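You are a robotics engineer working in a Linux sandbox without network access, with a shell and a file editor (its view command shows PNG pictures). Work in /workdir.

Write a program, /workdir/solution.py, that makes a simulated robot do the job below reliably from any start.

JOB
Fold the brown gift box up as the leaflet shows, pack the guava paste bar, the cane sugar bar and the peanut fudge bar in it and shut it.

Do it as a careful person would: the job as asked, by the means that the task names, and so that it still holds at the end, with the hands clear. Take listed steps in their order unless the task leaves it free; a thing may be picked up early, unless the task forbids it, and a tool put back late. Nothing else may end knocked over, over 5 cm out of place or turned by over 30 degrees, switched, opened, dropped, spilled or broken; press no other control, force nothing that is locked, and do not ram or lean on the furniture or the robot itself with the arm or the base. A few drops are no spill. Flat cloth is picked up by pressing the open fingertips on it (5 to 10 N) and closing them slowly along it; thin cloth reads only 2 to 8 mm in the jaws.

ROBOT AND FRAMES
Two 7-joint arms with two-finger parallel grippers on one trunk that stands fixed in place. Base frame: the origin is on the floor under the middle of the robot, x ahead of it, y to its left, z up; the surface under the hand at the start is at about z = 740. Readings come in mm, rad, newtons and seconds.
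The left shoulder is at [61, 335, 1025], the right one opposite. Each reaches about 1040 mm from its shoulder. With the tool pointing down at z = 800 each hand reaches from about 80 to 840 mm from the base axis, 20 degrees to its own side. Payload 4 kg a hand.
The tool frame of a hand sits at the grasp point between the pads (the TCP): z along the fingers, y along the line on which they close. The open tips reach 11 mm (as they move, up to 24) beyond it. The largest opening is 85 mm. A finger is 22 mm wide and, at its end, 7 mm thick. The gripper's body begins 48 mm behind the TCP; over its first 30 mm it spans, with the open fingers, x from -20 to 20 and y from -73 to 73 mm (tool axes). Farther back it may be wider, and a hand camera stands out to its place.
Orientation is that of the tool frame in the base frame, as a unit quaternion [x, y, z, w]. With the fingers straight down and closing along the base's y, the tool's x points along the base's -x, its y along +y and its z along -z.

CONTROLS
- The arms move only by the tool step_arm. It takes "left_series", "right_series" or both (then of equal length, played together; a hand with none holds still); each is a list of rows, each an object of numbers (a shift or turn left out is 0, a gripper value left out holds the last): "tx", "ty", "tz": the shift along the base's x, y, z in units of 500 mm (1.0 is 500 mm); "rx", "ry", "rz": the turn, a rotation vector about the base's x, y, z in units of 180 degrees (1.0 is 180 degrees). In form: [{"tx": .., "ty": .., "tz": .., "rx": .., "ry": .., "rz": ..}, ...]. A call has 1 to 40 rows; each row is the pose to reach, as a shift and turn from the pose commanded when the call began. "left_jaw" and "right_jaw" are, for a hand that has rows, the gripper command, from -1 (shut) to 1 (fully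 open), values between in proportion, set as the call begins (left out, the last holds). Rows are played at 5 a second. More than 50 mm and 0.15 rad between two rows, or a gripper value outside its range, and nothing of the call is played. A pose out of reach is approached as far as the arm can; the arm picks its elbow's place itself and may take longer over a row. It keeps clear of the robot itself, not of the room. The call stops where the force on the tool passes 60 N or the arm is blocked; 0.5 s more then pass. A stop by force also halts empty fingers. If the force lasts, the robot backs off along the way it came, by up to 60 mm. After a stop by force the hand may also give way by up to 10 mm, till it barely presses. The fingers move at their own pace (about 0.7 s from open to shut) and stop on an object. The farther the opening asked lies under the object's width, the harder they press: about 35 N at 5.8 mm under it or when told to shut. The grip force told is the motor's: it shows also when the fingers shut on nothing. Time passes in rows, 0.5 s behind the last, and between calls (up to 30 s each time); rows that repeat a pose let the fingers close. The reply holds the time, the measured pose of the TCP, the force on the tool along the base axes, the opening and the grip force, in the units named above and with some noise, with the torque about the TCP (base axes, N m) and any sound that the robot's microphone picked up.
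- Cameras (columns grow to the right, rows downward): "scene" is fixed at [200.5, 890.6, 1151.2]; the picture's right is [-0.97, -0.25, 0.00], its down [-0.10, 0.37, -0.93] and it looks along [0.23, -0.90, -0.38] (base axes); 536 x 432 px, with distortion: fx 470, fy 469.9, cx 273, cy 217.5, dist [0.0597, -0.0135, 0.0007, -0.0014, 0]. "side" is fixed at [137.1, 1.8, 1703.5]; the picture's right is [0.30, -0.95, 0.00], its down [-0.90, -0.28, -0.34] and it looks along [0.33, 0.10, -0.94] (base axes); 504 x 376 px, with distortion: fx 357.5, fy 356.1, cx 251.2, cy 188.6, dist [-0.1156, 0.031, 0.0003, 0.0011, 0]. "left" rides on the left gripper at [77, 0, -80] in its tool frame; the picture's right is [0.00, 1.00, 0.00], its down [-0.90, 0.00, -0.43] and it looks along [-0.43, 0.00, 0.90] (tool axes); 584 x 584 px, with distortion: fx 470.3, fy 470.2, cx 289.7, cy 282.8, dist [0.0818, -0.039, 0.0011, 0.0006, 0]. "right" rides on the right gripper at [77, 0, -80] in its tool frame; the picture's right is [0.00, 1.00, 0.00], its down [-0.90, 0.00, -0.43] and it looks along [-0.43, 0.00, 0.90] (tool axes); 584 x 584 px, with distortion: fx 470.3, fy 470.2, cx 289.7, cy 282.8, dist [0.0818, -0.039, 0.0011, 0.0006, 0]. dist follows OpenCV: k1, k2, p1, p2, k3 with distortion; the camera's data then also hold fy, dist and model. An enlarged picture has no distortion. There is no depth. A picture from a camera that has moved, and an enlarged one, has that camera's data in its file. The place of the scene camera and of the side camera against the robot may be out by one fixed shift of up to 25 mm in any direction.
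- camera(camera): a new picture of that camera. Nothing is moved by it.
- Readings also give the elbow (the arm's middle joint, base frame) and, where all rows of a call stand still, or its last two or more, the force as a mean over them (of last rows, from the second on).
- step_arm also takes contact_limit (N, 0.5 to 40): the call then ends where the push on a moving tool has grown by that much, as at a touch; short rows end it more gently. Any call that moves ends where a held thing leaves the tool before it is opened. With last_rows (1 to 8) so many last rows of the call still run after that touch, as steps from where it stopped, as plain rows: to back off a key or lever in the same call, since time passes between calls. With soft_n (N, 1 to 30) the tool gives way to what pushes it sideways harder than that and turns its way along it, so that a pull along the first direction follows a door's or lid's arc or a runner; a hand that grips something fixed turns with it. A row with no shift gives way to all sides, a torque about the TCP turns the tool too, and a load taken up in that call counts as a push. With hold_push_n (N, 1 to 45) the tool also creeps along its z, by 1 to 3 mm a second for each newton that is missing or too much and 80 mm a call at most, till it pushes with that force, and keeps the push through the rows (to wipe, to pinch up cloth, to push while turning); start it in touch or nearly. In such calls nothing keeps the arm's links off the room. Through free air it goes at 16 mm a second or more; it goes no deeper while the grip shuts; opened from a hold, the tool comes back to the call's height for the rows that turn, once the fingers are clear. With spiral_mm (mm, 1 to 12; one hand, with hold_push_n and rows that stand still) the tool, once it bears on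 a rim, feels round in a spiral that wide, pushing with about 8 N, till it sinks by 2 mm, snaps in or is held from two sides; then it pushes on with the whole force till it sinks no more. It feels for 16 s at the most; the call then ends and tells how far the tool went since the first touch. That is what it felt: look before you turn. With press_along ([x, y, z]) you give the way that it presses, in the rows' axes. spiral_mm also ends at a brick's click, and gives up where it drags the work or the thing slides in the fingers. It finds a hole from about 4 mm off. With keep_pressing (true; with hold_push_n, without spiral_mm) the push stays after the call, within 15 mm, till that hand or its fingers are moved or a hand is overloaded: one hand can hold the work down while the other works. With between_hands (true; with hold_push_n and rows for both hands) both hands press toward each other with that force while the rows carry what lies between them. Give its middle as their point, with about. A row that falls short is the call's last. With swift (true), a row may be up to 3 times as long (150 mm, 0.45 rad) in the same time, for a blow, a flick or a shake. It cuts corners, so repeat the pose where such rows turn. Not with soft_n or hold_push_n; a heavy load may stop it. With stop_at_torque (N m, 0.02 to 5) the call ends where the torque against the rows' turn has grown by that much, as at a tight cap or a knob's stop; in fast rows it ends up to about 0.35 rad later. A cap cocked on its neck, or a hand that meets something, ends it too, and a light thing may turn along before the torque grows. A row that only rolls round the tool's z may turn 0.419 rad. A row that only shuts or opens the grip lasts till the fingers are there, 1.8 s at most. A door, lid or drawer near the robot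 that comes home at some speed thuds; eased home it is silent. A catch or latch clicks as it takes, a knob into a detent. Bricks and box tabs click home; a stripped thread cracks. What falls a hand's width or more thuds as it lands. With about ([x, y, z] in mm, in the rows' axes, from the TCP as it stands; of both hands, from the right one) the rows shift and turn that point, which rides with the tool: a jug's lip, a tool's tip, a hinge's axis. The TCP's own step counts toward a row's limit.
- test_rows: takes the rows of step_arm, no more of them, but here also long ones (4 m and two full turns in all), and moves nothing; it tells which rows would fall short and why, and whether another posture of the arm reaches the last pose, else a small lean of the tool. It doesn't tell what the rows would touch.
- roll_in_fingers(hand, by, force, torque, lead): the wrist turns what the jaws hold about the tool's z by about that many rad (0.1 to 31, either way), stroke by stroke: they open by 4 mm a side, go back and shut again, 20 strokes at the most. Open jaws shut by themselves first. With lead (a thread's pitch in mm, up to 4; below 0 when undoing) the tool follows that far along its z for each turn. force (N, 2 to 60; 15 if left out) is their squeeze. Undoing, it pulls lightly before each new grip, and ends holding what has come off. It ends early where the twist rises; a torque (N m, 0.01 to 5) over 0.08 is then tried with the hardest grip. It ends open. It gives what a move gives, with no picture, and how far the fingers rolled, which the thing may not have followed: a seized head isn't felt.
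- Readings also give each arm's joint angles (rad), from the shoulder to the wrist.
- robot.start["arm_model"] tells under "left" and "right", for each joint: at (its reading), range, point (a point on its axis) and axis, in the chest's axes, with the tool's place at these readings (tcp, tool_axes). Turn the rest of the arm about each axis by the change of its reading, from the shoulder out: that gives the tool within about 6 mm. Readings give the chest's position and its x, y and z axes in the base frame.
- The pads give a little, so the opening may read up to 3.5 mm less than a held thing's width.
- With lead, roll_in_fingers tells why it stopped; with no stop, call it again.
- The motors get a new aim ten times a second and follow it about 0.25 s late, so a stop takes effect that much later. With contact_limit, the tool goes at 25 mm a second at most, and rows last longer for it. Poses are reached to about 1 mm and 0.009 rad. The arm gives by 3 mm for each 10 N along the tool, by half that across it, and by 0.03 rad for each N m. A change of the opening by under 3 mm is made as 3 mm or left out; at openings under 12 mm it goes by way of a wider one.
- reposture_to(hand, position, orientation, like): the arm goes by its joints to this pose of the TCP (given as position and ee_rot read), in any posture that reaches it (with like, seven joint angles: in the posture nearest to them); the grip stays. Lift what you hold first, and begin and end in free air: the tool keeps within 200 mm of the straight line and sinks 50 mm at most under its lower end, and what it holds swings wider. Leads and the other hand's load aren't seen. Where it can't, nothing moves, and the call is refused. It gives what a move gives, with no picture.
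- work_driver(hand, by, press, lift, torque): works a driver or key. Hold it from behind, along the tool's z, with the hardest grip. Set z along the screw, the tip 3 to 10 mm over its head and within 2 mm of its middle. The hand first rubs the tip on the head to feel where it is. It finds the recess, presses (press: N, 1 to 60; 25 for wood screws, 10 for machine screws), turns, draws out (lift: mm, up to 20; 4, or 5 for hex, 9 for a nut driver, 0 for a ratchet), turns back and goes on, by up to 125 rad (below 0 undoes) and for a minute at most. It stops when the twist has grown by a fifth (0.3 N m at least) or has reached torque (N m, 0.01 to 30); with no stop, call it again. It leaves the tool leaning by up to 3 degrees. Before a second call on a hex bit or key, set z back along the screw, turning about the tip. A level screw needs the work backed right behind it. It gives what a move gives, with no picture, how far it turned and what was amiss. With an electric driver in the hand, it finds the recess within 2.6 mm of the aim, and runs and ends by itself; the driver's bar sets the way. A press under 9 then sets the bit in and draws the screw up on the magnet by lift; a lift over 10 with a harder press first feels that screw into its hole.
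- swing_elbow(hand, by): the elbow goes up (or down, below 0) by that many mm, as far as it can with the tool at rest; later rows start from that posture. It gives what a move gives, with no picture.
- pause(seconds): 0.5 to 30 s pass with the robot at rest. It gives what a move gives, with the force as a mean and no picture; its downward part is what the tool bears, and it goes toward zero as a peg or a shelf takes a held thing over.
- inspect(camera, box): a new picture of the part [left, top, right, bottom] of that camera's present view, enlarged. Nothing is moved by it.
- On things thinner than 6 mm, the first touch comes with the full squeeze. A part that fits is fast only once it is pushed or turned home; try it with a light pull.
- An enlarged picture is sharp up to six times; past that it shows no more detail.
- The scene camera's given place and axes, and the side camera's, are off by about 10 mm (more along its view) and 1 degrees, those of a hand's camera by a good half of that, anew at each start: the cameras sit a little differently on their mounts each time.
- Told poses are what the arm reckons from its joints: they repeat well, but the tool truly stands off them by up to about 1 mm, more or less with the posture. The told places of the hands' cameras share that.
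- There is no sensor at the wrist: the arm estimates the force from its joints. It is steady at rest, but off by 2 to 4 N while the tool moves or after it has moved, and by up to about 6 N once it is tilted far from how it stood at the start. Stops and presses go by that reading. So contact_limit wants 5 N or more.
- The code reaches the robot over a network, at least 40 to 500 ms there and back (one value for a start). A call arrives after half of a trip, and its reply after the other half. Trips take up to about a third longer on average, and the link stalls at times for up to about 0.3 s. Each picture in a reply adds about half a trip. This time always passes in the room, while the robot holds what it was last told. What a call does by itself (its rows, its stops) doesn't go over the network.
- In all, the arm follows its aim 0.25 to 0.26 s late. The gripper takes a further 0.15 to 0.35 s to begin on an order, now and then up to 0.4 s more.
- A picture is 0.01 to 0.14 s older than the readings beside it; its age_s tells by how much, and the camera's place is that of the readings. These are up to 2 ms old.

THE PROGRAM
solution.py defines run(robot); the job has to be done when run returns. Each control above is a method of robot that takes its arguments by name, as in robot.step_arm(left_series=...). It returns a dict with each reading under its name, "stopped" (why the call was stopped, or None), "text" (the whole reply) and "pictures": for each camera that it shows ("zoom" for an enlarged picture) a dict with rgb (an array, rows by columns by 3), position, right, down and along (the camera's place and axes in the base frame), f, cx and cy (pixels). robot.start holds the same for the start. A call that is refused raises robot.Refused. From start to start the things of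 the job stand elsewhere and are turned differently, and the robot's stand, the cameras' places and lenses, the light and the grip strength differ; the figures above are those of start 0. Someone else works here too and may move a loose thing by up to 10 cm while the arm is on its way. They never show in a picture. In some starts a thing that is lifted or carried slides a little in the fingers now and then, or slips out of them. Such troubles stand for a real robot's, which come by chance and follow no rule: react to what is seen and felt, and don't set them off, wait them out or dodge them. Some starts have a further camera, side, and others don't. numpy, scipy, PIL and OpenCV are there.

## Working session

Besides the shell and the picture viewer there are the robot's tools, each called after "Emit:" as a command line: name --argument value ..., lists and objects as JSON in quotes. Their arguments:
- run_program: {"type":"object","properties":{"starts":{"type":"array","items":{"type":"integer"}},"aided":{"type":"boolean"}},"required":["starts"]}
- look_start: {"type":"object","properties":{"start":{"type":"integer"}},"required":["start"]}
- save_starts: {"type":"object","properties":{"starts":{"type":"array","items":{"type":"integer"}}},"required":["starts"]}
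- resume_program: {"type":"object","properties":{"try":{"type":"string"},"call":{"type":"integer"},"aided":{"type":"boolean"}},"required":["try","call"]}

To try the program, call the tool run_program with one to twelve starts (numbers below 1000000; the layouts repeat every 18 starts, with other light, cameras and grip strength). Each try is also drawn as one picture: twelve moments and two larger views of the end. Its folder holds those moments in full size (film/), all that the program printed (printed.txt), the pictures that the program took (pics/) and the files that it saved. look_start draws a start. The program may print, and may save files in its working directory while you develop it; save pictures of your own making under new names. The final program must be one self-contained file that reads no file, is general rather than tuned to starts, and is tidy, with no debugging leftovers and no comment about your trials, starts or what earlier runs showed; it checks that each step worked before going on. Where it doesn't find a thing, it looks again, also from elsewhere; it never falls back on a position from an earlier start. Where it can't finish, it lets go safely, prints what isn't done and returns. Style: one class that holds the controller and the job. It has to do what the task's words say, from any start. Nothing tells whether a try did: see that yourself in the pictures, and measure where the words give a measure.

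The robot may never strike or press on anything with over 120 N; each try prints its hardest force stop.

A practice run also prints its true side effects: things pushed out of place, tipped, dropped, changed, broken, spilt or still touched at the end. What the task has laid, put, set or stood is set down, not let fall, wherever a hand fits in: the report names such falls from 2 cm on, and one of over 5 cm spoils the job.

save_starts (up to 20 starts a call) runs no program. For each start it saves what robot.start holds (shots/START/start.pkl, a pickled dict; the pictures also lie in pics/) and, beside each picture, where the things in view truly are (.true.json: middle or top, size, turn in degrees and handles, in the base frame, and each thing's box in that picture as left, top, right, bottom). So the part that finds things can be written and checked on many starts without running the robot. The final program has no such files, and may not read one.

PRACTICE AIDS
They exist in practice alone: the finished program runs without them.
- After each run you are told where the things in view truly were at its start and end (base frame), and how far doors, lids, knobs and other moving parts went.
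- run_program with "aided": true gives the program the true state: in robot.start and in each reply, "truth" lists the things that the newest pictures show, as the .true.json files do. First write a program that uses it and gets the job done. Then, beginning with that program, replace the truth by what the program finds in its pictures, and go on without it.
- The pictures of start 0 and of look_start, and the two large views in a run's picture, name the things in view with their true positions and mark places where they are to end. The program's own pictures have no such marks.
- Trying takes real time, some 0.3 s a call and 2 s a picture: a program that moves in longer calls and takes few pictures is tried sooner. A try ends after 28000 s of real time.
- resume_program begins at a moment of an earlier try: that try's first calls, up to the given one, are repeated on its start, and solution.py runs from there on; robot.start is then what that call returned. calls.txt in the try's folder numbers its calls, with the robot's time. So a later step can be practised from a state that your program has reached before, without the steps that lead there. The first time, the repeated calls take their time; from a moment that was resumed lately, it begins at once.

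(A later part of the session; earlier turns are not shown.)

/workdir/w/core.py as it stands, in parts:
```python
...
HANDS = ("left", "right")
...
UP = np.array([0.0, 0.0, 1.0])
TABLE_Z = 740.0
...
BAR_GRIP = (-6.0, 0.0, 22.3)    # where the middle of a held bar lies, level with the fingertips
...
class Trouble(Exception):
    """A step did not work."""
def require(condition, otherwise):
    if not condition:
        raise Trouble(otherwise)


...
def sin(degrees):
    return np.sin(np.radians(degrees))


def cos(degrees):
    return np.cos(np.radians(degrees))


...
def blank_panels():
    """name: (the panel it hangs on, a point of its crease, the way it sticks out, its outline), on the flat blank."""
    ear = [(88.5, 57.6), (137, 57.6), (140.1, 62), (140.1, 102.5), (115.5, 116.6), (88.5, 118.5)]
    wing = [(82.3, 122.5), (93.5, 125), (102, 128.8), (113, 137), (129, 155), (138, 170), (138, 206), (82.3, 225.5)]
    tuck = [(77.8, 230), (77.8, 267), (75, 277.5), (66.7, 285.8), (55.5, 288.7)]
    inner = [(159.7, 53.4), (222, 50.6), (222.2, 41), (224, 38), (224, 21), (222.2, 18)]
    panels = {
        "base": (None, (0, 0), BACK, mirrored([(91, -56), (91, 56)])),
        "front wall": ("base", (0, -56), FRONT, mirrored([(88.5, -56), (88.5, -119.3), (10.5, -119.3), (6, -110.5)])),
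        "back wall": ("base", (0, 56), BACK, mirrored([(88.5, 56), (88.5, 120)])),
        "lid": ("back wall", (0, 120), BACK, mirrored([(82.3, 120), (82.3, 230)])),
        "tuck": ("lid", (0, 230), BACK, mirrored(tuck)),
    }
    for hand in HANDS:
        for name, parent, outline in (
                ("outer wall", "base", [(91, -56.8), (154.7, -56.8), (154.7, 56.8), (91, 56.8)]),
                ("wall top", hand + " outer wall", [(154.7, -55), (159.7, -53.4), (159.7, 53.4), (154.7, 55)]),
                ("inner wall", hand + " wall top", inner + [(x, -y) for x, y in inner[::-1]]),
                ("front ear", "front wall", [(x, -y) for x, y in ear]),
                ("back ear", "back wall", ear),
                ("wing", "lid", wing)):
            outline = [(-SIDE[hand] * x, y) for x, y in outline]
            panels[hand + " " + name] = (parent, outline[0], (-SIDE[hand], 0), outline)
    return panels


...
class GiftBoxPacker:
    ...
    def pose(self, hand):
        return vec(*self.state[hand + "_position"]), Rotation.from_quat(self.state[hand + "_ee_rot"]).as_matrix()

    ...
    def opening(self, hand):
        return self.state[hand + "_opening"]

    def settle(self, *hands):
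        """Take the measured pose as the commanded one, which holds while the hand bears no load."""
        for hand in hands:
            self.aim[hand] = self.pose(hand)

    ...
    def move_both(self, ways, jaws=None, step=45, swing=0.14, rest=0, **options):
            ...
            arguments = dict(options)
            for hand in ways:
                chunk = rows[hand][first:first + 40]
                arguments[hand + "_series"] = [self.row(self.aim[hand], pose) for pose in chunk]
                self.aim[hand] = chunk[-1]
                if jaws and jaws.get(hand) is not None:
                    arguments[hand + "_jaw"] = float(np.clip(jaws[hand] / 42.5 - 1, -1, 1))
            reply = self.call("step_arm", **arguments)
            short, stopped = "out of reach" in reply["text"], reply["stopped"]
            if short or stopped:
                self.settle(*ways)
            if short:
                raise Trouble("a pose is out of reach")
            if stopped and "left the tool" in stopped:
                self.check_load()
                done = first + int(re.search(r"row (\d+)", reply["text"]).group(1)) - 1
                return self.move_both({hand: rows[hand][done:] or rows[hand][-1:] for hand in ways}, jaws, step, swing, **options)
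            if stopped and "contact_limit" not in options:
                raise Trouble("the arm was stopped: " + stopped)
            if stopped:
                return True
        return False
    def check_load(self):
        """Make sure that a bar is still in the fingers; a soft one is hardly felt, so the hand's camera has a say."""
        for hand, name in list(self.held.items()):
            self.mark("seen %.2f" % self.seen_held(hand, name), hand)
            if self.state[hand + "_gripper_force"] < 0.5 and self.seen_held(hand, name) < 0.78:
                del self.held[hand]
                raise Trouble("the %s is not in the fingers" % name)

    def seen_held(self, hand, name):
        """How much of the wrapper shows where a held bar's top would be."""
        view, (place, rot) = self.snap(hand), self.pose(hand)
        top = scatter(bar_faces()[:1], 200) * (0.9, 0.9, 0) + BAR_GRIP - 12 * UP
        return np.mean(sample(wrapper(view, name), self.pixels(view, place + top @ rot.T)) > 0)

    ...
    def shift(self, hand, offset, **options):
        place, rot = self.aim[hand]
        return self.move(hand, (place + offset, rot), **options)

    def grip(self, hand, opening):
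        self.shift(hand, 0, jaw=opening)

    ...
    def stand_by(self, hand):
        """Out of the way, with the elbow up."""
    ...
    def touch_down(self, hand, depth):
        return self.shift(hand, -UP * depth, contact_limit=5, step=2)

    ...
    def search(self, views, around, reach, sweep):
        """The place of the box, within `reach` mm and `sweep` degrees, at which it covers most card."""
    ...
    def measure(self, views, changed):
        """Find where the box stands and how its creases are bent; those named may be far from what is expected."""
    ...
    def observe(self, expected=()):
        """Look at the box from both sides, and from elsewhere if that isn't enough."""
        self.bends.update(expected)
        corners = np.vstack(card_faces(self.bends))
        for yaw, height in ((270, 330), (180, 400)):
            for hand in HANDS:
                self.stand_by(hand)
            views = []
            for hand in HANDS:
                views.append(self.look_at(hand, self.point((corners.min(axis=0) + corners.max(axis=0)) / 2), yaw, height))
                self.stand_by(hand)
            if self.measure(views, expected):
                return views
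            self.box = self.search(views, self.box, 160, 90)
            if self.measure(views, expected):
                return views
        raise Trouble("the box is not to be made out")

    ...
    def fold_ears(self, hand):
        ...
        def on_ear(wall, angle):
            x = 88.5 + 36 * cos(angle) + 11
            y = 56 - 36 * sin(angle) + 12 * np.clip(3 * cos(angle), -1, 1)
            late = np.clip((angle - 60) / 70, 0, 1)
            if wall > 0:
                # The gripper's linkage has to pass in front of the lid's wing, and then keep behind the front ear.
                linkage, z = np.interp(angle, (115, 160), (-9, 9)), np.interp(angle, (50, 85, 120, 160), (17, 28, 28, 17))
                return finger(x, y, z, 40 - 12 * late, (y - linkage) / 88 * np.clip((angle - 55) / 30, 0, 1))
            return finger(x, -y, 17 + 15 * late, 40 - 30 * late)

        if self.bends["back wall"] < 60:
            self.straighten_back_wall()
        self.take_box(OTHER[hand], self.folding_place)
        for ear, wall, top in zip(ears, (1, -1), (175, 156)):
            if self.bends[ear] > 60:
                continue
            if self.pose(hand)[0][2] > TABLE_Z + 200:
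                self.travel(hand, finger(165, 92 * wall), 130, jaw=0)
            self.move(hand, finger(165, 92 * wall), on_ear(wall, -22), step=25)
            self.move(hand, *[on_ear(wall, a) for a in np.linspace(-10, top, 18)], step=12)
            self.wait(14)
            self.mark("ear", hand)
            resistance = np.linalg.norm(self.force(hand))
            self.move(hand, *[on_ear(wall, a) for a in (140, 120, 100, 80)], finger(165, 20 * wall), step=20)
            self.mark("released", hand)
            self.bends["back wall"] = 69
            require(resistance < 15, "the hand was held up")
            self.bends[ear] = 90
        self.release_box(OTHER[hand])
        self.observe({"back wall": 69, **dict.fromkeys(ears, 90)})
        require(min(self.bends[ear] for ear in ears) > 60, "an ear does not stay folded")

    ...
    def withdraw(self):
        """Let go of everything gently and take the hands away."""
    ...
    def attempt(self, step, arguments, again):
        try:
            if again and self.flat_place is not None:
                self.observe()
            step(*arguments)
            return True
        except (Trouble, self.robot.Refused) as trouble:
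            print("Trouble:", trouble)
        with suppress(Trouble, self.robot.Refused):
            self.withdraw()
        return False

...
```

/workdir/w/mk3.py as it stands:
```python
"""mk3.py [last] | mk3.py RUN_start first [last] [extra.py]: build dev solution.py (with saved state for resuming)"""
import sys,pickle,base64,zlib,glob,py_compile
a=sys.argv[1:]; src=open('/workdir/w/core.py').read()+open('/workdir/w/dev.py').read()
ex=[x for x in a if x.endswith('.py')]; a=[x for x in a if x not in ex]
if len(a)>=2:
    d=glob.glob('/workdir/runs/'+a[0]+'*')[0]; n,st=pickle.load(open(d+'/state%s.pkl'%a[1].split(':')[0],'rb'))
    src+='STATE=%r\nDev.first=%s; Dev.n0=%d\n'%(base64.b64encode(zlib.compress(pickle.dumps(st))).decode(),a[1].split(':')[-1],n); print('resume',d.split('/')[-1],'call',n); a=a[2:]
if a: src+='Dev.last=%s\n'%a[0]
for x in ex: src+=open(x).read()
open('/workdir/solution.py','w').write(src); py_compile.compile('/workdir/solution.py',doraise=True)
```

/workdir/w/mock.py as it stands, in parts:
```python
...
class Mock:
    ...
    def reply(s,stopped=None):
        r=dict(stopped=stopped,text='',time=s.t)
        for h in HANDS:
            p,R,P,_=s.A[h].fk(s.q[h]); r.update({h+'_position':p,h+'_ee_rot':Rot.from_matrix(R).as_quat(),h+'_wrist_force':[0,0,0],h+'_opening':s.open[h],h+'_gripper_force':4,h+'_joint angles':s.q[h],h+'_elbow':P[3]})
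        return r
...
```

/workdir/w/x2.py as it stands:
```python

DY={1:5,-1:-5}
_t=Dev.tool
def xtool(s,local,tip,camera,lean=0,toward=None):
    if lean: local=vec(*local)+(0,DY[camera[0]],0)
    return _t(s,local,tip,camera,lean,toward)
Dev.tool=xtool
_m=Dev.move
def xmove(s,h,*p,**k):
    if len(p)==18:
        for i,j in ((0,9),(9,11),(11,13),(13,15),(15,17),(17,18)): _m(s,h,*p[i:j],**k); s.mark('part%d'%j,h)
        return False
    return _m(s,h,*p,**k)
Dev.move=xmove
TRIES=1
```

Emit:
resume_program --try "051_start929" --call 268 --aided true

```text
start 929: the program ran to its end; ended at 949 s after 72 calls; force stops 0; side effects: none; picture: runs/056_start929/film.png
truly, at the start (base frame, mm): brown gift box middle [566.0, -19.0, 741.0], turned -15.0 degrees; guava paste bar middle [465.0, 335.0, 748.0], turned -4.0 degrees; brown gift box inside top [567.0, -15.0, 742.0], turned -15.0 degrees; cane sugar bar middle [705.0, 322.0, 748.0], turned 160.0 degrees; peanut fudge bar middle [466.0, -195.0, 748.0], turned -29.0 degrees; brown gift box front wall middle [543.0, -104.0, 741.0], turned to 0.0 degrees (shut 90.0, open 0.0); brown gift box left front ear middle [434.0, -73.0, 741.0], turned to -0.0 degrees (shut 90.0, open 0.0); brown gift box right front ear middle [652.0, -132.0, 741.0], turned to -0.0 degrees (shut 90.0, open 0.0); brown gift box left outer wall middle [447.0, 13.0, 741.0], turned to -0.0 degrees (shut 90.0, open 0.0); brown gift box right outer wall middle [684.0, -51.0, 741.0], turned to -0.0 degrees (shut 90.0, open 0.0); brown gift box left wall top middle [414.0, 22.0, 741.0], turned to 0.0 degrees (shut 90.0, open 0.0); brown gift box back wall middle [589.0, 66.0, 741.0], turned to -0.0 degrees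 (shut 90.0, open 0.0); brown gift box right wall top middle [717.0, -60.0, 741.0], turned to 0.0 degrees (shut 90.0, open 0.0); brown gift box left inner wall middle [381.0, 31.0, 741.0], turned to 0.0 degrees (shut 90.0, open 0.0); brown gift box left back ear middle [479.0, 94.0, 741.0], turned to 0.0 degrees (shut 90.0, open 0.0); brown gift box right back ear middle [697.0, 35.0, 741.0], turned to 0.0 degrees (shut 90.0, open 0.0)
truly, at the end (base frame, mm): brown gift box middle [455.0, 2.0, 741.0], turned -90.0 degrees; guava paste bar middle [459.0, 442.0, 748.0], turned -3.0 degrees; brown gift box inside top [459.0, 2.0, 742.0], turned -90.0 degrees; cane sugar bar middle [705.0, 322.0, 748.0], turned 160.0 degrees; peanut fudge bar middle [641.0, -355.0, 748.0], turned -28.0 degrees; brown gift box left lid wing middle [544.0, 109.0, 856.0], turned to 0.1 degrees (shut 90.0, open 0.0); brown gift box left inner wall middle [454.0, 193.0, 742.0], turned to -0.0 degrees (shut 90.0, open 0.0); brown gift box right lid wing middle [544.0, -105.0, 856.0], turned to 0.1 degrees (shut 90.0, open 0.0); brown gift box right inner wall middle [456.0, -189.0, 741.0], turned to 0.3 degrees (shut 90.0, open 0.0); brown gift box left wall top middle [454.0, 159.0, 741.0], turned to 0.0 degrees (shut 90.0, open 0.0); brown gift box right wall top middle [455.0, -156.0, 741.0], turned to -0.3 degrees (shut 90.0, open 0.0); brown gift box left outer wall middle [454.0, 125.0, 741.0], turned to 0.4 degrees (shut 90.0, open 0.0); brown gift box right outer wall middle [455.0, -121.0, 741.0], turned to 0.2 degrees (shut 90.0, open 0.0); brown gift box left back ear middle [495.0, 90.0, 777.0], turned to 89.6 degrees (shut 90.0, open 0.0); brown gift box left front ear middle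 [422.0, 88.0, 772.0], turned to 94.2 degrees (shut 90.0, open 0.0); brown gift box right front ear middle [423.0, -86.0, 772.0], turned to 91.1 degrees (shut 90.0, open 0.0)
truly, parts that move: brown gift box front wall turns from 90 (shut) to 0 (open) degrees: 0 at the start, 0 to 145.4 on the way, 87.4 at the end; brown gift box left front ear turns from 90 (shut) to 0 (open) degrees: -0 at the start, -9.4 to 157.9 on the way, 94.2 at the end; brown gift box right front ear turns from 90 (shut) to 0 (open) degrees: -0 at the start, -9.4 to 152.8 on the way, 91.1 at the end; brown gift box left outer wall turns from 90 (shut) to 0 (open) degrees: -0 at the start, -0 to 0.5 on the way, 0.4 at the end; brown gift box right outer wall turns from 90 (shut) to 0 (open) degrees: -0 at the start, -0 to 0.3 on the way, 0.2 at the end; brown gift box left wall top turns from 90 (shut) to 0 (open) degrees: 0 at the start, 0 to 0 on the way, 0 at the end; brown gift box back wall turns from 90 (shut) to 0 (open) degrees: -0 at the start, -0 to 149 on the way, 73.7 at the end; brown gift box right wall top turns from 90 (shut) to 0 (open) degrees: 0 at the start, -0.3 to 0 on the way, -0.3 at the end
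The box is folded, packed and shut.
END bw=74 fw=87 lbe=90 lfe=94 liw=-0 low=0 lwt=0 lw=0 lid=0 rbe=93 rfe=91 riw=0 row=0 rwt=-0 rw=0 tuck=-3 guav[-441,10,8] cane[-318,254,8] pean[358,182,8]
```

```bash
cd /workdir && grep -E "part|ear |released| at " runs/056_start929/marks.txt | sed 's/ o0//' | cut -c1-100 | grep -v -E "part.* \[-?[0-9]+,-" ; sed -i 's/DY={1:5,-1:-5}/DY={1:-5,-1:5}/' w/x2.py; python3 w/mk3.py 051_start929 5 6 w/x2.py
```

```text
[276] part9 [99,34,33] f[-1,1,0] box+2+3+1/+0 rbe=76
[277] part11 [85,19,34] f[1,0,-1] box+2+3+1/+0 rbe=98
[278] part13 [71,17,33] f[0,0,-1] box+1+3+1/+0 bw=84 rbe=115
[279] part15 [61,26,27] f[-1,0,0] box+1+3+1/+0 bw=82 rbe=132
[280] part17 [54,38,22] f[1,-1,0] box+1+3+1/+0 bw=78 rbe=150
[281] part18 [53,45,23] f[0,-1,-1] box+1+3+1/+0 bw=72 rbe=156
[282] ear [53,45,23] f[0,-1,-1] box+1+3+1/+0 
[283] released [157,25,30] f[-1,0,-1] box+2+3+1/+0 rbe=93
[291] ear [55,-25,34] f[0,1,-1] box+2+3+1/+0 
[292] released [156,-16,30] f[-1,0,-1] box+2+3+1/+0 rfe=91
     at [458.0,-2.0,-89.0] err +1.4 +0.2 +0.7 bw 71/72 lbe -3/-8 rfe 90/91 rbe 93/93
[312] part9 [-99,24,32] f[0,2,1] box-1+0+0/+0 bw=82 lbe=77
[313] part11 [-84,9,33] f[-2,2,0] box-1+0+0/+0 lbe=96
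[314] part13 [-71,8,33] f[-2,2,-1] box-1+0+0/+0 bw=79 lbe=111
[315] part15 [-60,16,26] f[0,2,0] box-1+0+0/+0 lbe=127
[316] part17 [-55,29,21] f[-1,2,0] box-1+0+0/+0 bw=77 lbe=144
[317] part18 [-54,35,21] f[0,0,0] box-1+0+0/+0 bw=74 lbe=150
[318] ear [-54,35,21] f[0,0,0] box-1+0+0/+0 
[319] released [-157,15,29] f[-1,2,1] box-1+0+0/+0 lbe=90
[327] ear [-56,-34,33] f[-1,2,0] box-2-1+0/+0 
[328] released [-156,-25,29] f[0,1,1] box-2+0+0/+0 lfe=94
     at [455.0,1.0,-89.0] err +0.9 -0.2 +0.7 bw 73/74 lfe 92/94 lbe 91/90
resume 051_start929 call 268
```

Emit:
resume_program --try "051_start929" --call 268 --aided true

```text
start 929: the program ran to its end; ended at 949 s after 72 calls; force stops 0; side effects: none; picture: runs/057_start929/film.png
truly, at the start (base frame, mm): brown gift box middle [566.0, -19.0, 741.0], turned -15.0 degrees; guava paste bar middle [465.0, 335.0, 748.0], turned -4.0 degrees; brown gift box inside top [567.0, -15.0, 742.0], turned -15.0 degrees; cane sugar bar middle [705.0, 322.0, 748.0], turned 160.0 degrees; peanut fudge bar middle [466.0, -195.0, 748.0], turned -29.0 degrees; brown gift box front wall middle [543.0, -104.0, 741.0], turned to 0.0 degrees (shut 90.0, open 0.0); brown gift box left front ear middle [434.0, -73.0, 741.0], turned to -0.0 degrees (shut 90.0, open 0.0); brown gift box right front ear middle [652.0, -132.0, 741.0], turned to -0.0 degrees (shut 90.0, open 0.0); brown gift box left outer wall middle [447.0, 13.0, 741.0], turned to -0.0 degrees (shut 90.0, open 0.0); brown gift box right outer wall middle [684.0, -51.0, 741.0], turned to -0.0 degrees (shut 90.0, open 0.0); brown gift box left wall top middle [414.0, 22.0, 741.0], turned to 0.0 degrees (shut 90.0, open 0.0); brown gift box back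 wall middle [589.0, 66.0, 741.0], turned to -0.0 degrees (shut 90.0, open 0.0); brown gift box right wall top middle [717.0, -60.0, 741.0], turned to 0.0 degrees (shut 90.0, open 0.0); brown gift box left inner wall middle [381.0, 31.0, 741.0], turned to 0.0 degrees (shut 90.0, open 0.0); brown gift box left back ear middle [479.0, 94.0, 741.0], turned to 0.0 degrees (shut 90.0, open 0.0); brown gift box right back ear middle [697.0, 35.0, 741.0], turned to 0.0 degrees (shut 90.0, open 0.0)
truly, at the end (base frame, mm): brown gift box middle [456.0, 1.0, 741.0], turned -90.0 degrees; guava paste bar middle [459.0, 442.0, 748.0], turned -3.0 degrees; brown gift box inside top [460.0, 1.0, 742.0], turned -90.0 degrees; cane sugar bar middle [705.0, 322.0, 748.0], turned 160.0 degrees; peanut fudge bar middle [641.0, -355.0, 748.0], turned -28.0 degrees; brown gift box left inner wall middle [456.0, 192.0, 741.0], turned to -0.0 degrees (shut 90.0, open 0.0); brown gift box right inner wall middle [455.0, -190.0, 741.0], turned to 0.3 degrees (shut 90.0, open 0.0); brown gift box right lid wing middle [551.0, -106.0, 854.0], turned to 0.1 degrees (shut 90.0, open 0.0); brown gift box left lid wing middle [551.0, 107.0, 854.0], turned to 0.0 degrees (shut 90.0, open 0.0); brown gift box left wall top middle [456.0, 158.0, 741.0], turned to 0.0 degrees (shut 90.0, open 0.0); brown gift box right wall top middle [455.0, -156.0, 741.0], turned to -0.3 degrees (shut 90.0, open 0.0); brown gift box right back ear middle [500.0, -97.0, 777.0], turned to 68.7 degrees (shut 90.0, open 0.0); brown gift box left outer wall middle [456.0, 124.0, 741.0], turned to 0.0 degrees (shut 90.0, open 0.0); brown gift box right outer wall middle [455.0, -122.0, 741.0], turned to 0.1 degrees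 (shut 90.0, open 0.0); brown gift box left front ear middle [423.0, 91.0, 772.0], turned to 86.2 degrees (shut 90.0, open 0.0); brown gift box left back ear middle [499.0, 87.0, 778.0], turned to 94.6 degrees (shut 90.0, open 0.0)
truly, parts that move: brown gift box front wall turns from 90 (shut) to 0 (open) degrees: 0 at the start, 0 to 90.5 on the way, 87.4 at the end; brown gift box left front ear turns from 90 (shut) to 0 (open) degrees: -0 at the start, -0.8 to 145.1 on the way, 86.2 at the end; brown gift box right front ear turns from 90 (shut) to 0 (open) degrees: -0 at the start, -1.5 to 169.5 on the way, 101.4 at the end; brown gift box left outer wall turns from 90 (shut) to 0 (open) degrees: -0 at the start, -0 to 0.5 on the way, 0 at the end; brown gift box right outer wall turns from 90 (shut) to 0 (open) degrees: -0 at the start, -0 to 0.3 on the way, 0.1 at the end; brown gift box left wall top turns from 90 (shut) to 0 (open) degrees: 0 at the start, 0 to 0 on the way, 0 at the end; brown gift box back wall turns from 90 (shut) to 0 (open) degrees: -0 at the start, -0 to 90.6 on the way, 70.7 at the end; brown gift box right wall top turns from 90 (shut) to 0 (open) degrees: 0 at the start, -0.3 to 0 on the way, -0.3 at the end
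The box is folded, packed and shut.
END bw=71 fw=87 lbe=95 lfe=86 liw=-0 low=0 lwt=0 lw=0 lid=0 rbe=69 rfe=101 riw=0 row=0 rwt=-0 rw=0 tuck=-3 guav[-442,6,8] cane[-320,251,8] pean[356,183,8]
```

```bash
cd /workdir && grep -E "part|ear |released| at " runs/057_start929/marks.txt | sed 's/ o0//' | cut -c1-100 | grep -v -E "part.* \[-?[0-9]+,-"
```

```text
[276] part9 [99,23,33] f[0,-1,-1] box+1+3+1/+0 bw=85 rbe=79
[277] part11 [85,9,34] f[-1,1,-1] box+1+4+1/+1 t1 bw=84 rbe=96
[278] part13 [71,8,34] f[1,0,-1] box+1+3+1/+0 bw=80 rbe=103
[279] part15 [61,16,28] f[0,-3,0] box+1+5+0/+1 bw=77 fw=89 rbe=118
[280] part17 [55,29,23] f[1,0,0] box+1+3+1/+1 bw=71 rbe=137
[281] part18 [54,35,23] f[1,0,-1] box+1+3+0/+1 bw=70 rbe=142 rfe=-2
[282] ear [54,35,23] f[1,0,-1] box+1+3+0/+0 
[283] released [157,15,30] f[-1,0,-2] box+1+3+0/+0 bw=68 rbe=68
[291] ear [56,-34,35] f[0,2,-2] box+1+3+0/+0 
[292] released [157,-25,30] f[-1,-1,-1] box+1+3+0/+0 rfe=101
     at [459.0,-2.0,-89.0] err +0.6 +0.5 +0.9 bw 68/69 lbe -3/-8 rfe 90/101 rbe 79/68
[312] part9 [-99,33,32] f[0,4,0] box-1+0+1/+0 t1 bw=91 lbe=72
[313] part11 [-85,19,34] f[-1,2,1] box-1+1+0/+0 bw=89 lbe=98
[314] part13 [-71,18,33] f[-2,2,0] box-1+1+0/+0 bw=85 lbe=115
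[315] part15 [-61,26,27] f[-2,1,0] box+0+1+0/+0 bw=81 lbe=134
[316] part17 [-55,39,22] f[0,2,2] box+0+1+0/+0 bw=76 lbe=153
[317] part18 [-53,45,23] f[0,2,1] box+0+1+0/+0 bw=71 lbe=160
[318] ear [-54,45,22] f[0,2,1] box+0+1+0/+0 lbe=159
[319] released [-156,25,29] f[0,2,0] box-1+0+0/+0 lbe=95
[327] ear [-55,-24,34] f[-1,1,0] box-1+0+0/+0 
[328] released [-156,-14,29] f[0,2,2] box-1+1+0/+0 lfe=86
     at [456.0,0.0,-90.0] err +0.9 -0.2 +0.3 bw 70/71 lfe 89/86 lbe 94/95 rfe 90/101 rbe 79/69
```

```bash
cd /workdir && for e in be fe; do grep -h -A0 "     at " runs/04[7-9]*/marks.txt runs/05[15]*/marks.txt >/dev/null; for d in runs/04[79]* runs/05[15]*; do awk -v e=$e '/^== [56] /{h=substr($4,1,1);f=1;next} /^== /{f=0} f&&/     at /{for(i=1;i<=NF;i++) if($i==h e) printf "%s ",$(i+1)}' $d/marks.txt; done; echo; done
```

```text
84/70 95/89 95/90 92/92 92/91 91/92 93/91 95/90 92/92 95/92 95/92 93/91 93/90 91/92 91/90 84/75 92/92 91/91 92/92 93/92 93/90 90/92 90/91 91/92 90/90 90/91 94/89 94/91 91/92 93/92 95/91 92/92 92/89 0/69 92/90 93/91 93/92 96/89 
92/93 92/92 91/93 92/92 91/92 92/92 91/92 91/93 92/93 92/92 92/93 91/91 90/96 90/89 90/91 91/92 92/92 92/91 91/92 90/91 90/92 90/91 90/92 90/90 92/92 90/92 92/93 93/91 91/92 91/93 91/93 92/91 92/93 91/91 
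```

```bash
cd /workdir && python3 - <<'E'
import json,numpy as np
for d,a,b in (('055_start936',330,338),('055_start938',316,321)):
  for e in map(json.loads,open('runs/%s/log.jsonl'%d)):
    if a<=e['n']<=b:
        r=e['r']; k=e['k']; h='right' if 'right_series' in k else 'left'
        print(e['n'],e['name'],h,len(k.get(h+'_series',[])),k.get(h+'_jaw') and round((k[h+'_jaw']+1)*42.5),r.get(h+'_position'),r.get(h+'_wrist_force'),r.get(h+'_moment'),r.get(h+'_opening'),(r.get('stopped') or '')[:50],[x[:30] for x in e['extra']])
E
sed -n '/== 9 /,/FAILED/p' runs/055_start936/marks.txt | head -24 | cut -c1-120 | tail -12
```

```text
330 step_arm right 3 32 [413.9, -74.3, 791.6] [-2.3, -0.8, 21.2] [0.15, 0.32, 0.13] 35.5  []
331 step_arm right 4 24 [443.6, -75.8, 782.8] [-9.4, 4.1, 4.3] [0.43, 0.35, 0.35] 27.1  []
332 step_arm right 2 16 [444.6, -79.2, 779.2] [-9.4, 5.4, 9.6] [0.28, 0.4, 0.45] 17.5  []
333 step_arm right 9 3 [442.9, -84.7, 778.6] [-9.6, 7.3, 4.9] [0.12, 0.49, 0.21] 10.3  []
334 step_arm right 1 0 [443.0, -85.0, 778.8] [-10.3, 5.9, 3.5] [0.19, 0.46, 0.42] 8.9  []
335 step_arm right 1 26 [435.0, -78.7, 780.7] [-4.8, 5.0, 6.7] [0.27, 0.3, -0.09] 28.8  ['right hand out of reach, appro']
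336 step_arm left 1 23 [378.8, 46.6, 795.6] [0.8, 0.7, 1.4] [-0.14, 0.09, 0.02] 22.8  []
337 step_arm left 2 None [374.0, 51.0, 855.5] [1.2, 1.3, -0.2] [-0.22, 0.11, -0.04] 22.8  []
338 step_arm right 1 49 [437.6, -82.5, 780.9] [-0.7, 0.7, 2.7] [-0.08, 0.18, -0.08] 49.7  []
316 step_arm right 2 16 [444.0, -78.6, 781.6] [-9.4, 6.8, 10.9] [-0.18, 0.36, 0.48] 17.6  []
317 step_arm right 9 3 [443.3, -83.9, 781.1] [-9.3, 7.4, 4.6] [-0.14, 0.57, 0.55] 10.4  []
318 step_arm right 1 0 [442.7, -84.5, 781.1] [-9.9, 6.0, 6.3] [-0.11, 0.59, 0.88] 8.8  []
319 step_arm right 1 26 [432.6, -78.3, 783.8] [-1.9, 4.3, 4.8] [0.12, 0.55, 0.13] 28.1  ['right hand out of reach, appro']
320 step_arm left 1 23 [380.7, 45.2, 795.8] [0.9, 0.3, -0.9] [-0.2, 0.08, -0.06] 22.8  ['left hand out of reach, approa']
321 step_arm left 6 None [373.2, 49.7, 1040.9] [0.9, 1.8, -1.5] [-0.22, 0.19, -0.18] 22.8  []
[325] squeeze [66,-5,59] f[0,-1,0] o63 box-1+0+0/+0 rbe=97 riw=13 rwt=54 rw=63
[326] squeeze [66,-6,50] f[0,-1,2] o59 box-1+0+0/+0 riw=38 rwt=51
[327] squeeze [67,-6,40] f[-1,-1,2] o52 box-1+0+0/+0 rbe=94 riw=73 rwt=38
[329] squeeze [71,-5,34] f[-1,1,7] o41 box+0+0+0/+0 bw=71 rbe=89 riw=106 rwt=24 STOP stopped in row 6 (right hand): the 
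[330] squeeze [74,-5,28] f[1,-2,21] o36 box+0+0+0/+0 riw=114 rwt=27
[333] squeeze 10.3 11.1 [84,34,22] f[-7,-10,5] o10 box-3+13+1/+6 t1 bw=73 fw=87 rfe=90 riw=128 rwt=49
[334] harder 8.9 19.9 [84,34,23] f[-6,-10,4] o9 box-3+13+1/+6 t1 rwt=50
REACH 335 ["right hand out of reach,approached as far as the arm can: row 1 (row 1: the arm can't take that pose from th
[343] FAILED bw=77 low=28 lid=-0 rbe=86 riw=76 row=52 rwt=26
== 9 fold_side right call 343 t1009
[351] fit 0.39 
[351] fit 0.47 
```

```bash
cd /workdir && grep -h -o "out of reach[^\"]*" runs/*/log.jsonl | sed -E 's/[0-9]+(\.[0-9]+)?/N/g' | cut -c1-220 | sort | uniq -c | sort -k1,1nr | head -6; cd w; python3 - <<'E'
s=open('core.py').read()
def rep(a,b):
    global s
    assert s.count(a)==1,(s.count(a),a)
    s=s.replace(a,b)
rep("y = 56 - 36 * sin(angle) + 12 * np.clip(3 * cos(angle), -1, 1)","y = 56 - 33 * sin(angle) + 12 * np.clip(3 * cos(angle), -1, 1)")
rep("zip(ears, (1, -1), (175, 156))","zip(ears, (1, -1), (175, 154))")
rep("            if self.bends[ear] > 60:\n","            if self.bends[ear] > 87:\n")
rep("require(min(self.bends[ear] for ear in ears) > 60,","require(min(self.bends[ear] for ear in ears) > 87,")
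rep('''        for hand in HANDS:
            self.settle(hand)
            if self.held.pop(hand, None):
                self.touch_down(hand, self.pose(hand)[0][2] - TABLE_Z - BAR_GRIP[2] - 3)
            self.grip(hand, self.opening(hand) + 20)
            self.shift(hand, -30 * self.pose(hand)[1][:, 2] + 30 * UP)
        for hand in HANDS:
            self.stand_by(hand)
''','''        def loosen(hand):
            if self.held.pop(hand, None):
                self.touch_down(hand, self.pose(hand)[0][2] - TABLE_Z - BAR_GRIP[2] - 3)
            self.grip(hand, self.opening(hand) + 20)

        def draw_back(hand):
            self.shift(hand, -30 * self.pose(hand)[1][:, 2] + 30 * UP)

        self.settle(*HANDS)
        for action in (loosen, draw_back, self.stand_by):
            for hand in HANDS:
                with suppress(Trouble, self.robot.Refused):
                    action(hand)
''')
rep('''        with suppress(Trouble, self.robot.Refused):
            self.withdraw()
        return False''','''        self.withdraw()
        return False''')
open('core.py','w').write(s)
E
cd ..; printf '\nTRIES=1\n' > w/x3.py; python3 w/mk3.py 057_start929 6:5 5 w/x3.py
```

```text
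     13 out of reach, approached as far as the arm can
      7 out of reach, approached as far as the arm can: row N (row N: the arm can't take that pose from this posture; short by N mm and N rad)
      3 out of reach, approached as far as the arm can: row N (row N: joint N, N at its end (N is at the shoulder); short by N mm and N rad)
      2 out of reach, approached as far as the arm can: row N (row N: the arm would meet the robot's body; short by N mm and N rad)
      1 out of reach, approached as far as the arm can: row N (row N: the arm would meet the other arm; short by N mm and N rad)
resume 057_start929 call 304
```

```bash
cd /workdir && grep -h -o ".\{60\}out of reach, approached as far as the arm can\"" runs/*/log.jsonl | head -3
```

```text
014, -2.747], "left_elbow": [7.9, -75.0, 922.2], "left hand out of reach, approached as far as the arm can"
, -3.056], "right_elbow": [1.0, -84.0, 1361.2], "right hand out of reach, approached as far as the arm can"
0.745], "right_elbow": [267.1, -237.9, 1380.1], "right hand out of reach, approached as far as the arm can"
```

Emit:
resume_program --try "057_start929" --call 304 --aided true

```text
start 929: the program ran to its end; ended at 919 s after 22 calls; force stops 0; side effects: none; picture: runs/058_start929/film.png
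truly, at the start (base frame, mm): brown gift box middle [566.0, -19.0, 741.0], turned -15.0 degrees; guava paste bar middle [465.0, 335.0, 748.0], turned -4.0 degrees; brown gift box inside top [567.0, -15.0, 742.0], turned -15.0 degrees; cane sugar bar middle [705.0, 322.0, 748.0], turned 160.0 degrees; peanut fudge bar middle [466.0, -195.0, 748.0], turned -29.0 degrees; brown gift box front wall middle [543.0, -104.0, 741.0], turned to 0.0 degrees (shut 90.0, open 0.0); brown gift box left front ear middle [434.0, -73.0, 741.0], turned to -0.0 degrees (shut 90.0, open 0.0); brown gift box right front ear middle [652.0, -132.0, 741.0], turned to -0.0 degrees (shut 90.0, open 0.0); brown gift box left outer wall middle [447.0, 13.0, 741.0], turned to -0.0 degrees (shut 90.0, open 0.0); brown gift box right outer wall middle [684.0, -51.0, 741.0], turned to -0.0 degrees (shut 90.0, open 0.0); brown gift box left wall top middle [414.0, 22.0, 741.0], turned to 0.0 degrees (shut 90.0, open 0.0); brown gift box back wall middle [589.0, 66.0, 741.0], turned to -0.0 degrees (shut 90.0, open 0.0); brown gift box right wall top middle [717.0, -60.0, 741.0], turned to 0.0 degrees (shut 90.0, open 0.0); brown gift box left inner wall middle [381.0, 31.0, 741.0], turned to 0.0 degrees (shut 90.0, open 0.0); brown gift box left back ear middle [479.0, 94.0, 741.0], turned to 0.0 degrees (shut 90.0, open 0.0); brown gift box right back ear middle [697.0, 35.0, 741.0], turned to 0.0 degrees (shut 90.0, open 0.0)
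truly, at the end (base frame, mm): brown gift box middle [457.0, 1.0, 741.0], turned -90.0 degrees; guava paste bar middle [459.0, 442.0, 748.0], turned -3.0 degrees; brown gift box inside top [461.0, 1.0, 742.0], turned -90.0 degrees; cane sugar bar middle [705.0, 322.0, 748.0], turned 160.0 degrees; peanut fudge bar middle [641.0, -355.0, 748.0], turned -28.0 degrees; brown gift box right inner wall middle [457.0, -190.0, 741.0], turned to 0.3 degrees (shut 90.0, open 0.0); brown gift box left inner wall middle [457.0, 192.0, 742.0], turned to -0.0 degrees (shut 90.0, open 0.0); brown gift box right lid wing middle [557.0, -106.0, 853.0], turned to 0.1 degrees (shut 90.0, open 0.0); brown gift box left lid wing middle [557.0, 107.0, 853.0], turned to 0.1 degrees (shut 90.0, open 0.0); brown gift box right wall top middle [457.0, -157.0, 741.0], turned to -0.3 degrees (shut 90.0, open 0.0); brown gift box left wall top middle [457.0, 158.0, 741.0], turned to 0.0 degrees (shut 90.0, open 0.0); brown gift box left front ear middle [399.0, 114.0, 771.0], turned to -0.8 degrees (shut 90.0, open 0.0); brown gift box left back ear middle [527.0, 114.0, 768.0], turned to -8.1 degrees (shut 90.0, open 0.0); brown gift box right outer wall middle [457.0, -122.0, 741.0], turned to 0.2 degrees (shut 90.0, open 0.0); brown gift box left outer wall middle [457.0, 124.0, 741.0], turned to 0.4 degrees (shut 90.0, open 0.0); brown gift box right back ear middle [501.0, -88.0, 778.0], turned to 89.3 degrees (shut 90.0, open 0.0)
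truly, parts that move: brown gift box front wall turns from 90 (shut) to 0 (open) degrees: 0 at the start, 0 to 90 on the way, 87.1 at the end; brown gift box left front ear turns from 90 (shut) to 0 (open) degrees: -0 at the start, -0.8 to -0 on the way, -0.8 at the end; brown gift box right front ear turns from 90 (shut) to 0 (open) degrees: -0 at the start, -1.5 to 169.5 on the way, 101.4 at the end; brown gift box left outer wall turns from 90 (shut) to 0 (open) degrees: -0 at the start, -0 to 0.5 on the way, 0.4 at the end; brown gift box right outer wall turns from 90 (shut) to 0 (open) degrees: -0 at the start, -0 to 0.3 on the way, 0.2 at the end; brown gift box left wall top turns from 90 (shut) to 0 (open) degrees: 0 at the start, 0 to 0 on the way, 0 at the end; brown gift box back wall turns from 90 (shut) to 0 (open) degrees: -0 at the start, -0 to 88.5 on the way, 68.6 at the end; brown gift box right wall top turns from 90 (shut) to 0 (open) degrees: 0 at the start, -0.3 to 0 on the way, -0.3 at the end
The box is folded, packed and shut.
END bw=69 fw=87 lbe=-8 lfe=-1 liw=-0 low=0 lwt=0 lw=0 lid=0 rbe=89 rfe=101 riw=0 row=0 rwt=-0 rw=0 tuck=-3 guav[-442,5,8] cane[-320,250,8] pean[357,181,8]
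```

```bash
cd /workdir && cut -c1-110 runs/058_start929/marks.txt
```

```text
== 5 fold_ears right call 304 t853
[306] confirm 23728 24097 bw=69 fw=87 lbe=-8 rbe=68 rfe=101
[308] pinched 1.9 [-40,-56,33] f[0,2,0] o2 box-1+2+0/+0 fw=90
[313] ear [54,41,22] f[0,-2,0] o0 box-1+2+0/+0 rbe=149 rfe=108
[314] released [156,20,29] f[-2,-2,0] o0 box-1+2+0/+0 rbe=89 rfe=101
[326] fit 0.87 fw=87 tuck=-3
     at [458.0,0.0,-90.0] err +0.9 +0.5 +0.5 bw 68/69 rfe 90/101 rbe 96/89
END bw=69 fw=87 lbe=-8 lfe=-1 liw=-0 low=0 lwt=0 lw=0 lid=0 rbe=89 rfe=101 riw=0 row=0 rwt=-0 rw=0 tuck=-3 gua
```

```bash
cd /workdir/w && python3 - <<'E'
s=open('core.py').read()
def rep(a,b):
    global s
    assert s.count(a)==1,(s.count(a),a)
    s=s.replace(a,b)
rep('''            short, stopped = "out of reach" in reply["text"], reply["stopped"]
            if short or stopped:
                self.settle(*ways)
            if short:
                raise Trouble("a pose is out of reach")
''','''            shortfalls, stopped = re.findall(r"short by ([\\d.]+) mm and ([\\d.]+) rad", reply["text"]), reply["stopped"]
            if shortfalls or stopped:
                self.settle(*ways)
            require(all(float(mm) < 3 and float(rad) < 0.1 for mm, rad in shortfalls), "a pose is out of reach")
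''')
rep('''            if self.measure(views, expected):
                return views
            self.box = self.search(views, self.box, 160, 90)
            if self.measure(views, expected):
                return views
''','''            if self.measure(views, expected):
                return views
            self.box = self.search(views, self.box, 160, 90)
            if self.measure(views, expected) or self.measure(views, self.bends):
                return views
''')
rep("self.seen_held(hand, name) < 0.78:","self.seen_held(hand, name) < 0.72:")
open('core.py','w').write(s)
E
cd ..; cat > w/x4.py <<'E'

TRIES=4
E
python3 w/mk3.py w/x4.py
```

```text
(no output)
```

Emit:
run_program --starts '[936,941]' --aided true

```text
start 936: the program ran to its end; ended at 1513 s after 563 calls; force stops 0; side effects: guava paste bar was let fall 3 cm into its place; picture: runs/059_start936/film.png
truly, at the start (base frame, mm): brown gift box middle [356.0, 31.0, 741.0], turned -54.0 degrees; guava paste bar middle [346.0, 398.0, 748.0], turned -49.0 degrees; brown gift box inside top [359.0, 33.0, 742.0], turned -54.0 degrees; cane sugar bar middle [454.0, 420.0, 748.0], turned 59.0 degrees; peanut fudge bar middle [509.0, -203.0, 748.0], turned 141.0 degrees; brown gift box right wall top middle [448.0, -97.0, 741.0], turned to 0.0 degrees (shut 90.0, open 0.0); brown gift box right outer wall middle [428.0, -69.0, 741.0], turned to -0.0 degrees (shut 90.0, open 0.0); brown gift box right inner wall middle [467.0, -125.0, 741.0], turned to 0.0 degrees (shut 90.0, open 0.0); brown gift box right back ear middle [492.0, -11.0, 741.0], turned to 0.0 degrees (shut 90.0, open 0.0); brown gift box left lid wing middle [437.0, 220.0, 741.0], turned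 to 0.0 degrees (shut 90.0, open 0.0); brown gift box right front ear middle [352.0, -112.0, 741.0], turned to -0.0 degrees (shut 90.0, open 0.0); brown gift box tuck flap middle [567.0, 181.0, 741.0], turned to -0.0 degrees (shut 90.0, open 0.0); brown gift box back wall middle [428.0, 82.0, 741.0], turned to -0.0 degrees (shut 90.0, open 0.0); brown gift box right lid wing middle [561.0, 46.0, 741.0], turned to 0.0 degrees (shut 90.0, open 0.0); brown gift box front wall middle [285.0, -20.0, 741.0], turned to 0.0 degrees (shut 90.0, open 0.0); brown gift box lid middle [498.0, 132.0, 741.0], turned to -0.0 degrees (shut 90.0, open 0.0)
truly, at the end (base frame, mm): brown gift box middle [431.0, -222.0, 741.0], turned -90.0 degrees; guava paste bar middle [435.0, 47.0, 748.0], turned -1.0 degrees; brown gift box inside top [435.0, -222.0, 742.0], turned -90.0 degrees; cane sugar bar middle [536.0, 474.0, 748.0], turned 57.0 degrees; peanut fudge bar middle [575.0, -275.0, 748.0], turned 140.0 degrees; brown gift box right lid wing middle [488.0, -329.0, 861.0], turned to -0.1 degrees (shut 90.0, open 0.0); brown gift box tuck flap middle [490.0, -223.0, 944.0], turned to -2.4 degrees (shut 90.0, open 0.0); brown gift box right wall top middle [430.0, -311.0, 805.0], turned to 88.4 degrees (shut 90.0, open 0.0); brown gift box lid middle [488.0, -223.0, 860.0], turned to 0.0 degrees (shut 90.0, open 0.0); brown gift box right outer wall middle [430.0, -313.0, 773.0], turned to 89.6 degrees (shut 90.0, open 0.0); brown gift box right inner wall middle [430.0, -308.0, 774.0], turned to 90.9 degrees (shut 90.0, open 0.0); brown gift box right back ear middle [462.0, -311.0, 772.0], turned to 89.5 degrees (shut 90.0, open 0.0); brown gift box right front ear middle [399.0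, -311.0, 771.0], turned to 89.5 degrees (shut 90.0, open 0.0); brown gift box back wall middle [487.0, -223.0, 773.0], turned to 89.4 degrees (shut 90.0, open 0.0); brown gift box front wall middle [375.0, -222.0, 773.0], turned to 90.0 degrees (shut 90.0, open 0.0); brown gift box left lid wing middle [488.0, -116.0, 861.0], turned to 0.0 degrees (shut 90.0, open 0.0)
truly, parts that move: brown gift box right wall top turns from 90 (shut) to 0 (open) degrees: 0 at the start, -0.3 to 102.6 on the way, 88.4 at the end; brown gift box right outer wall turns from 90 (shut) to 0 (open) degrees: -0 at the start, -0 to 90.4 on the way, 89.6 at the end; brown gift box right inner wall turns from 90 (shut) to 0 (open) degrees: 0 at the start, 0 to 104.5 on the way, 90.9 at the end; brown gift box right back ear turns from 90 (shut) to 0 (open) degrees: 0 at the start, -17.5 to 152.6 on the way, 89.5 at the end; brown gift box left lid wing turns from 90 (shut) to 0 (open) degrees: 0 at the start, 0 to 0.1 on the way, 0 at the end; brown gift box right front ear turns from 90 (shut) to 0 (open) degrees: -0 at the start, -12.2 to 155 on the way, 89.5 at the end; brown gift box tuck flap turns from 90 (shut) to 0 (open) degrees: -0 at the start, -27.5 to 81.2 on the way, -2.4 at the end; brown gift box back wall turns from 90 (shut) to 0 (open) degrees: -0 at the start, -0 to 148.1 on the way, 89.4 at the end
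Trouble: the cane sugar bar has been moved
step 1 call 47
Trouble: the guava paste bar is not in the box
step 11 call 418
Trouble: the guava paste bar is not to be seen
step 11 call 460
Trouble: the guava paste bar is not in the fingers
step 11 call 519
Trouble: the guava paste bar is not in the fingers
step 11 call 563
Not done: pack the guava paste bar, pack the cane sugar bar, pack the peanut fudge bar, fold the right wing, fold the left wing, bend the tuck flap, shut the lid
END bw=89 fw=90 lbe=90 lfe=90 liw=91 low=90 lwt=88 lw=0 lid=0 rbe=90 rfe=90 riw=91 row=90 rwt=88 rw=-0 tuck=-2 guav[-270,2,8] cane[-697,101,8] pean[51,144,8]

start 941: the program ran to its end; ended at 1617 s after 615 calls; force stops 0; side effects: none; picture: runs/059_start941/film.png
truly, at the start (base frame, mm): brown gift box middle [488.0, 0.0, 741.0], turned -43.0 degrees; guava paste bar middle [419.0, 267.0, 748.0], turned 111.0 degrees; brown gift box inside top [491.0, 3.0, 742.0], turned -43.0 degrees; cane sugar bar middle [542.0, 323.0, 748.0], turned 22.0 degrees; peanut fudge bar middle [517.0, -332.0, 748.0], turned -168.0 degrees; brown gift box left lid wing middle [531.0, 201.0, 741.0], turned to 0.0 degrees (shut 90.0, open 0.0); brown gift box left back ear middle [465.0, 141.0, 741.0], turned to 0.0 degrees (shut 90.0, open 0.0); brown gift box lid middle [608.0, 127.0, 741.0], turned to -0.0 degrees (shut 90.0, open 0.0); brown gift box back wall middle [548.0, 64.0, 741.0], turned to -0.0 degrees (shut 90.0, open 0.0); brown gift box left outer wall middle [398.0, 85.0, 741.0], turned to -0.0 degrees (shut 90.0, open 0.0); brown gift box left wall top middle [373.0, 108.0, 741.0], turned to 0.0 degrees (shut 90.0, open 0.0); brown gift box tuck flap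 middle [665.0, 188.0, 741.0], turned to -0.0 degrees (shut 90.0, open 0.0); brown gift box left inner wall middle [349.0, 131.0, 741.0], turned to 0.0 degrees (shut 90.0, open 0.0); brown gift box front wall middle [428.0, -64.0, 741.0], turned to 0.0 degrees (shut 90.0, open 0.0); brown gift box right front ear middle [511.0, -140.0, 741.0], turned to -0.0 degrees (shut 90.0, open 0.0); brown gift box right outer wall middle [577.0, -84.0, 741.0], turned to -0.0 degrees (shut 90.0, open 0.0)
truly, at the end (base frame, mm): brown gift box middle [433.0, -148.0, 741.0], turned 1.0 degrees; guava paste bar middle [482.0, -145.0, 750.0], turned 90.0 degrees; brown gift box inside top [433.0, -144.0, 742.0], turned 1.0 degrees; cane sugar bar middle [382.0, -147.0, 750.0], turned -89.0 degrees; peanut fudge bar middle [432.0, -146.0, 750.0], turned 91.0 degrees; brown gift box front wall middle [433.0, -205.0, 773.0], turned to 89.5 degrees (shut 90.0, open 0.0); brown gift box tuck flap middle [433.0, -203.0, 772.0], turned to 88.2 degrees (shut 90.0, open 0.0); brown gift box lid middle [433.0, -148.0, 803.0], turned to 91.3 degrees (shut 90.0, open 0.0); brown gift box left wall top middle [344.0, -149.0, 805.0], turned to 89.4 degrees (shut 90.0, open 0.0); brown gift box left front ear middle [345.0, -181.0, 772.0], turned to 89.8 degrees (shut 90.0, open 0.0); brown gift box right wall top middle [522.0, -147.0, 805.0], turned to 88.4 degrees (shut 90.0, open 0.0); brown gift box right front ear middle [522.0, -179.0, 772.0], turned to 89.5 degrees (shut 90.0, open 0.0); brown gift box left lid wing middle [353.0, -149.0, 779.0], turned to 95.8 degrees (shut 90.0, open 0.0); brown gift box right lid wing middle [513.0, -147.0, 779.0], turned to 95.2 degrees (shut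 90.0, open 0.0); brown gift box left inner wall middle [347.0, -149.0, 774.0], turned to 90.0 degrees (shut 90.0, open 0.0); brown gift box left outer wall middle [342.0, -149.0, 773.0], turned to 89.6 degrees (shut 90.0, open 0.0)
truly, parts that move: brown gift box left lid wing turns from 90 (shut) to 0 (open) degrees: 0 at the start, -0.4 to 160.4 on the way, 95.8 at the end; brown gift box left back ear turns from 90 (shut) to 0 (open) degrees: 0 at the start, -20.5 to 153.2 on the way, 89.6 at the end; brown gift box lid turns from 90 (shut) to 0 (open) degrees: -0 at the start, -3.2 to 91.4 on the way, 91.3 at the end; brown gift box back wall turns from 90 (shut) to 0 (open) degrees: -0 at the start, -0 to 149.2 on the way, 90.8 at the end; brown gift box left outer wall turns from 90 (shut) to 0 (open) degrees: -0 at the start, -0 to 90.4 on the way, 89.6 at the end; brown gift box left wall top turns from 90 (shut) to 0 (open) degrees: 0 at the start, 0 to 103.6 on the way, 89.4 at the end; brown gift box tuck flap turns from 90 (shut) to 0 (open) degrees: -0 at the start, -27.9 to 114.2 on the way, 88.2 at the end; brown gift box left inner wall turns from 90 (shut) to 0 (open) degrees: 0 at the start, 0 to 103 on the way, 90 at the end
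Trouble: the guava paste bar has been moved
step 1 call 46
The box is folded, packed and shut.
END bw=91 fw=90 lbe=90 lfe=90 liw=90 low=90 lwt=89 lw=96 lid=91 rbe=90 rfe=90 riw=91 row=90 rwt=88 rw=95 tuck=88 guav[49,3,10] cane[-51,2,10] pean[-1,2,10]
```

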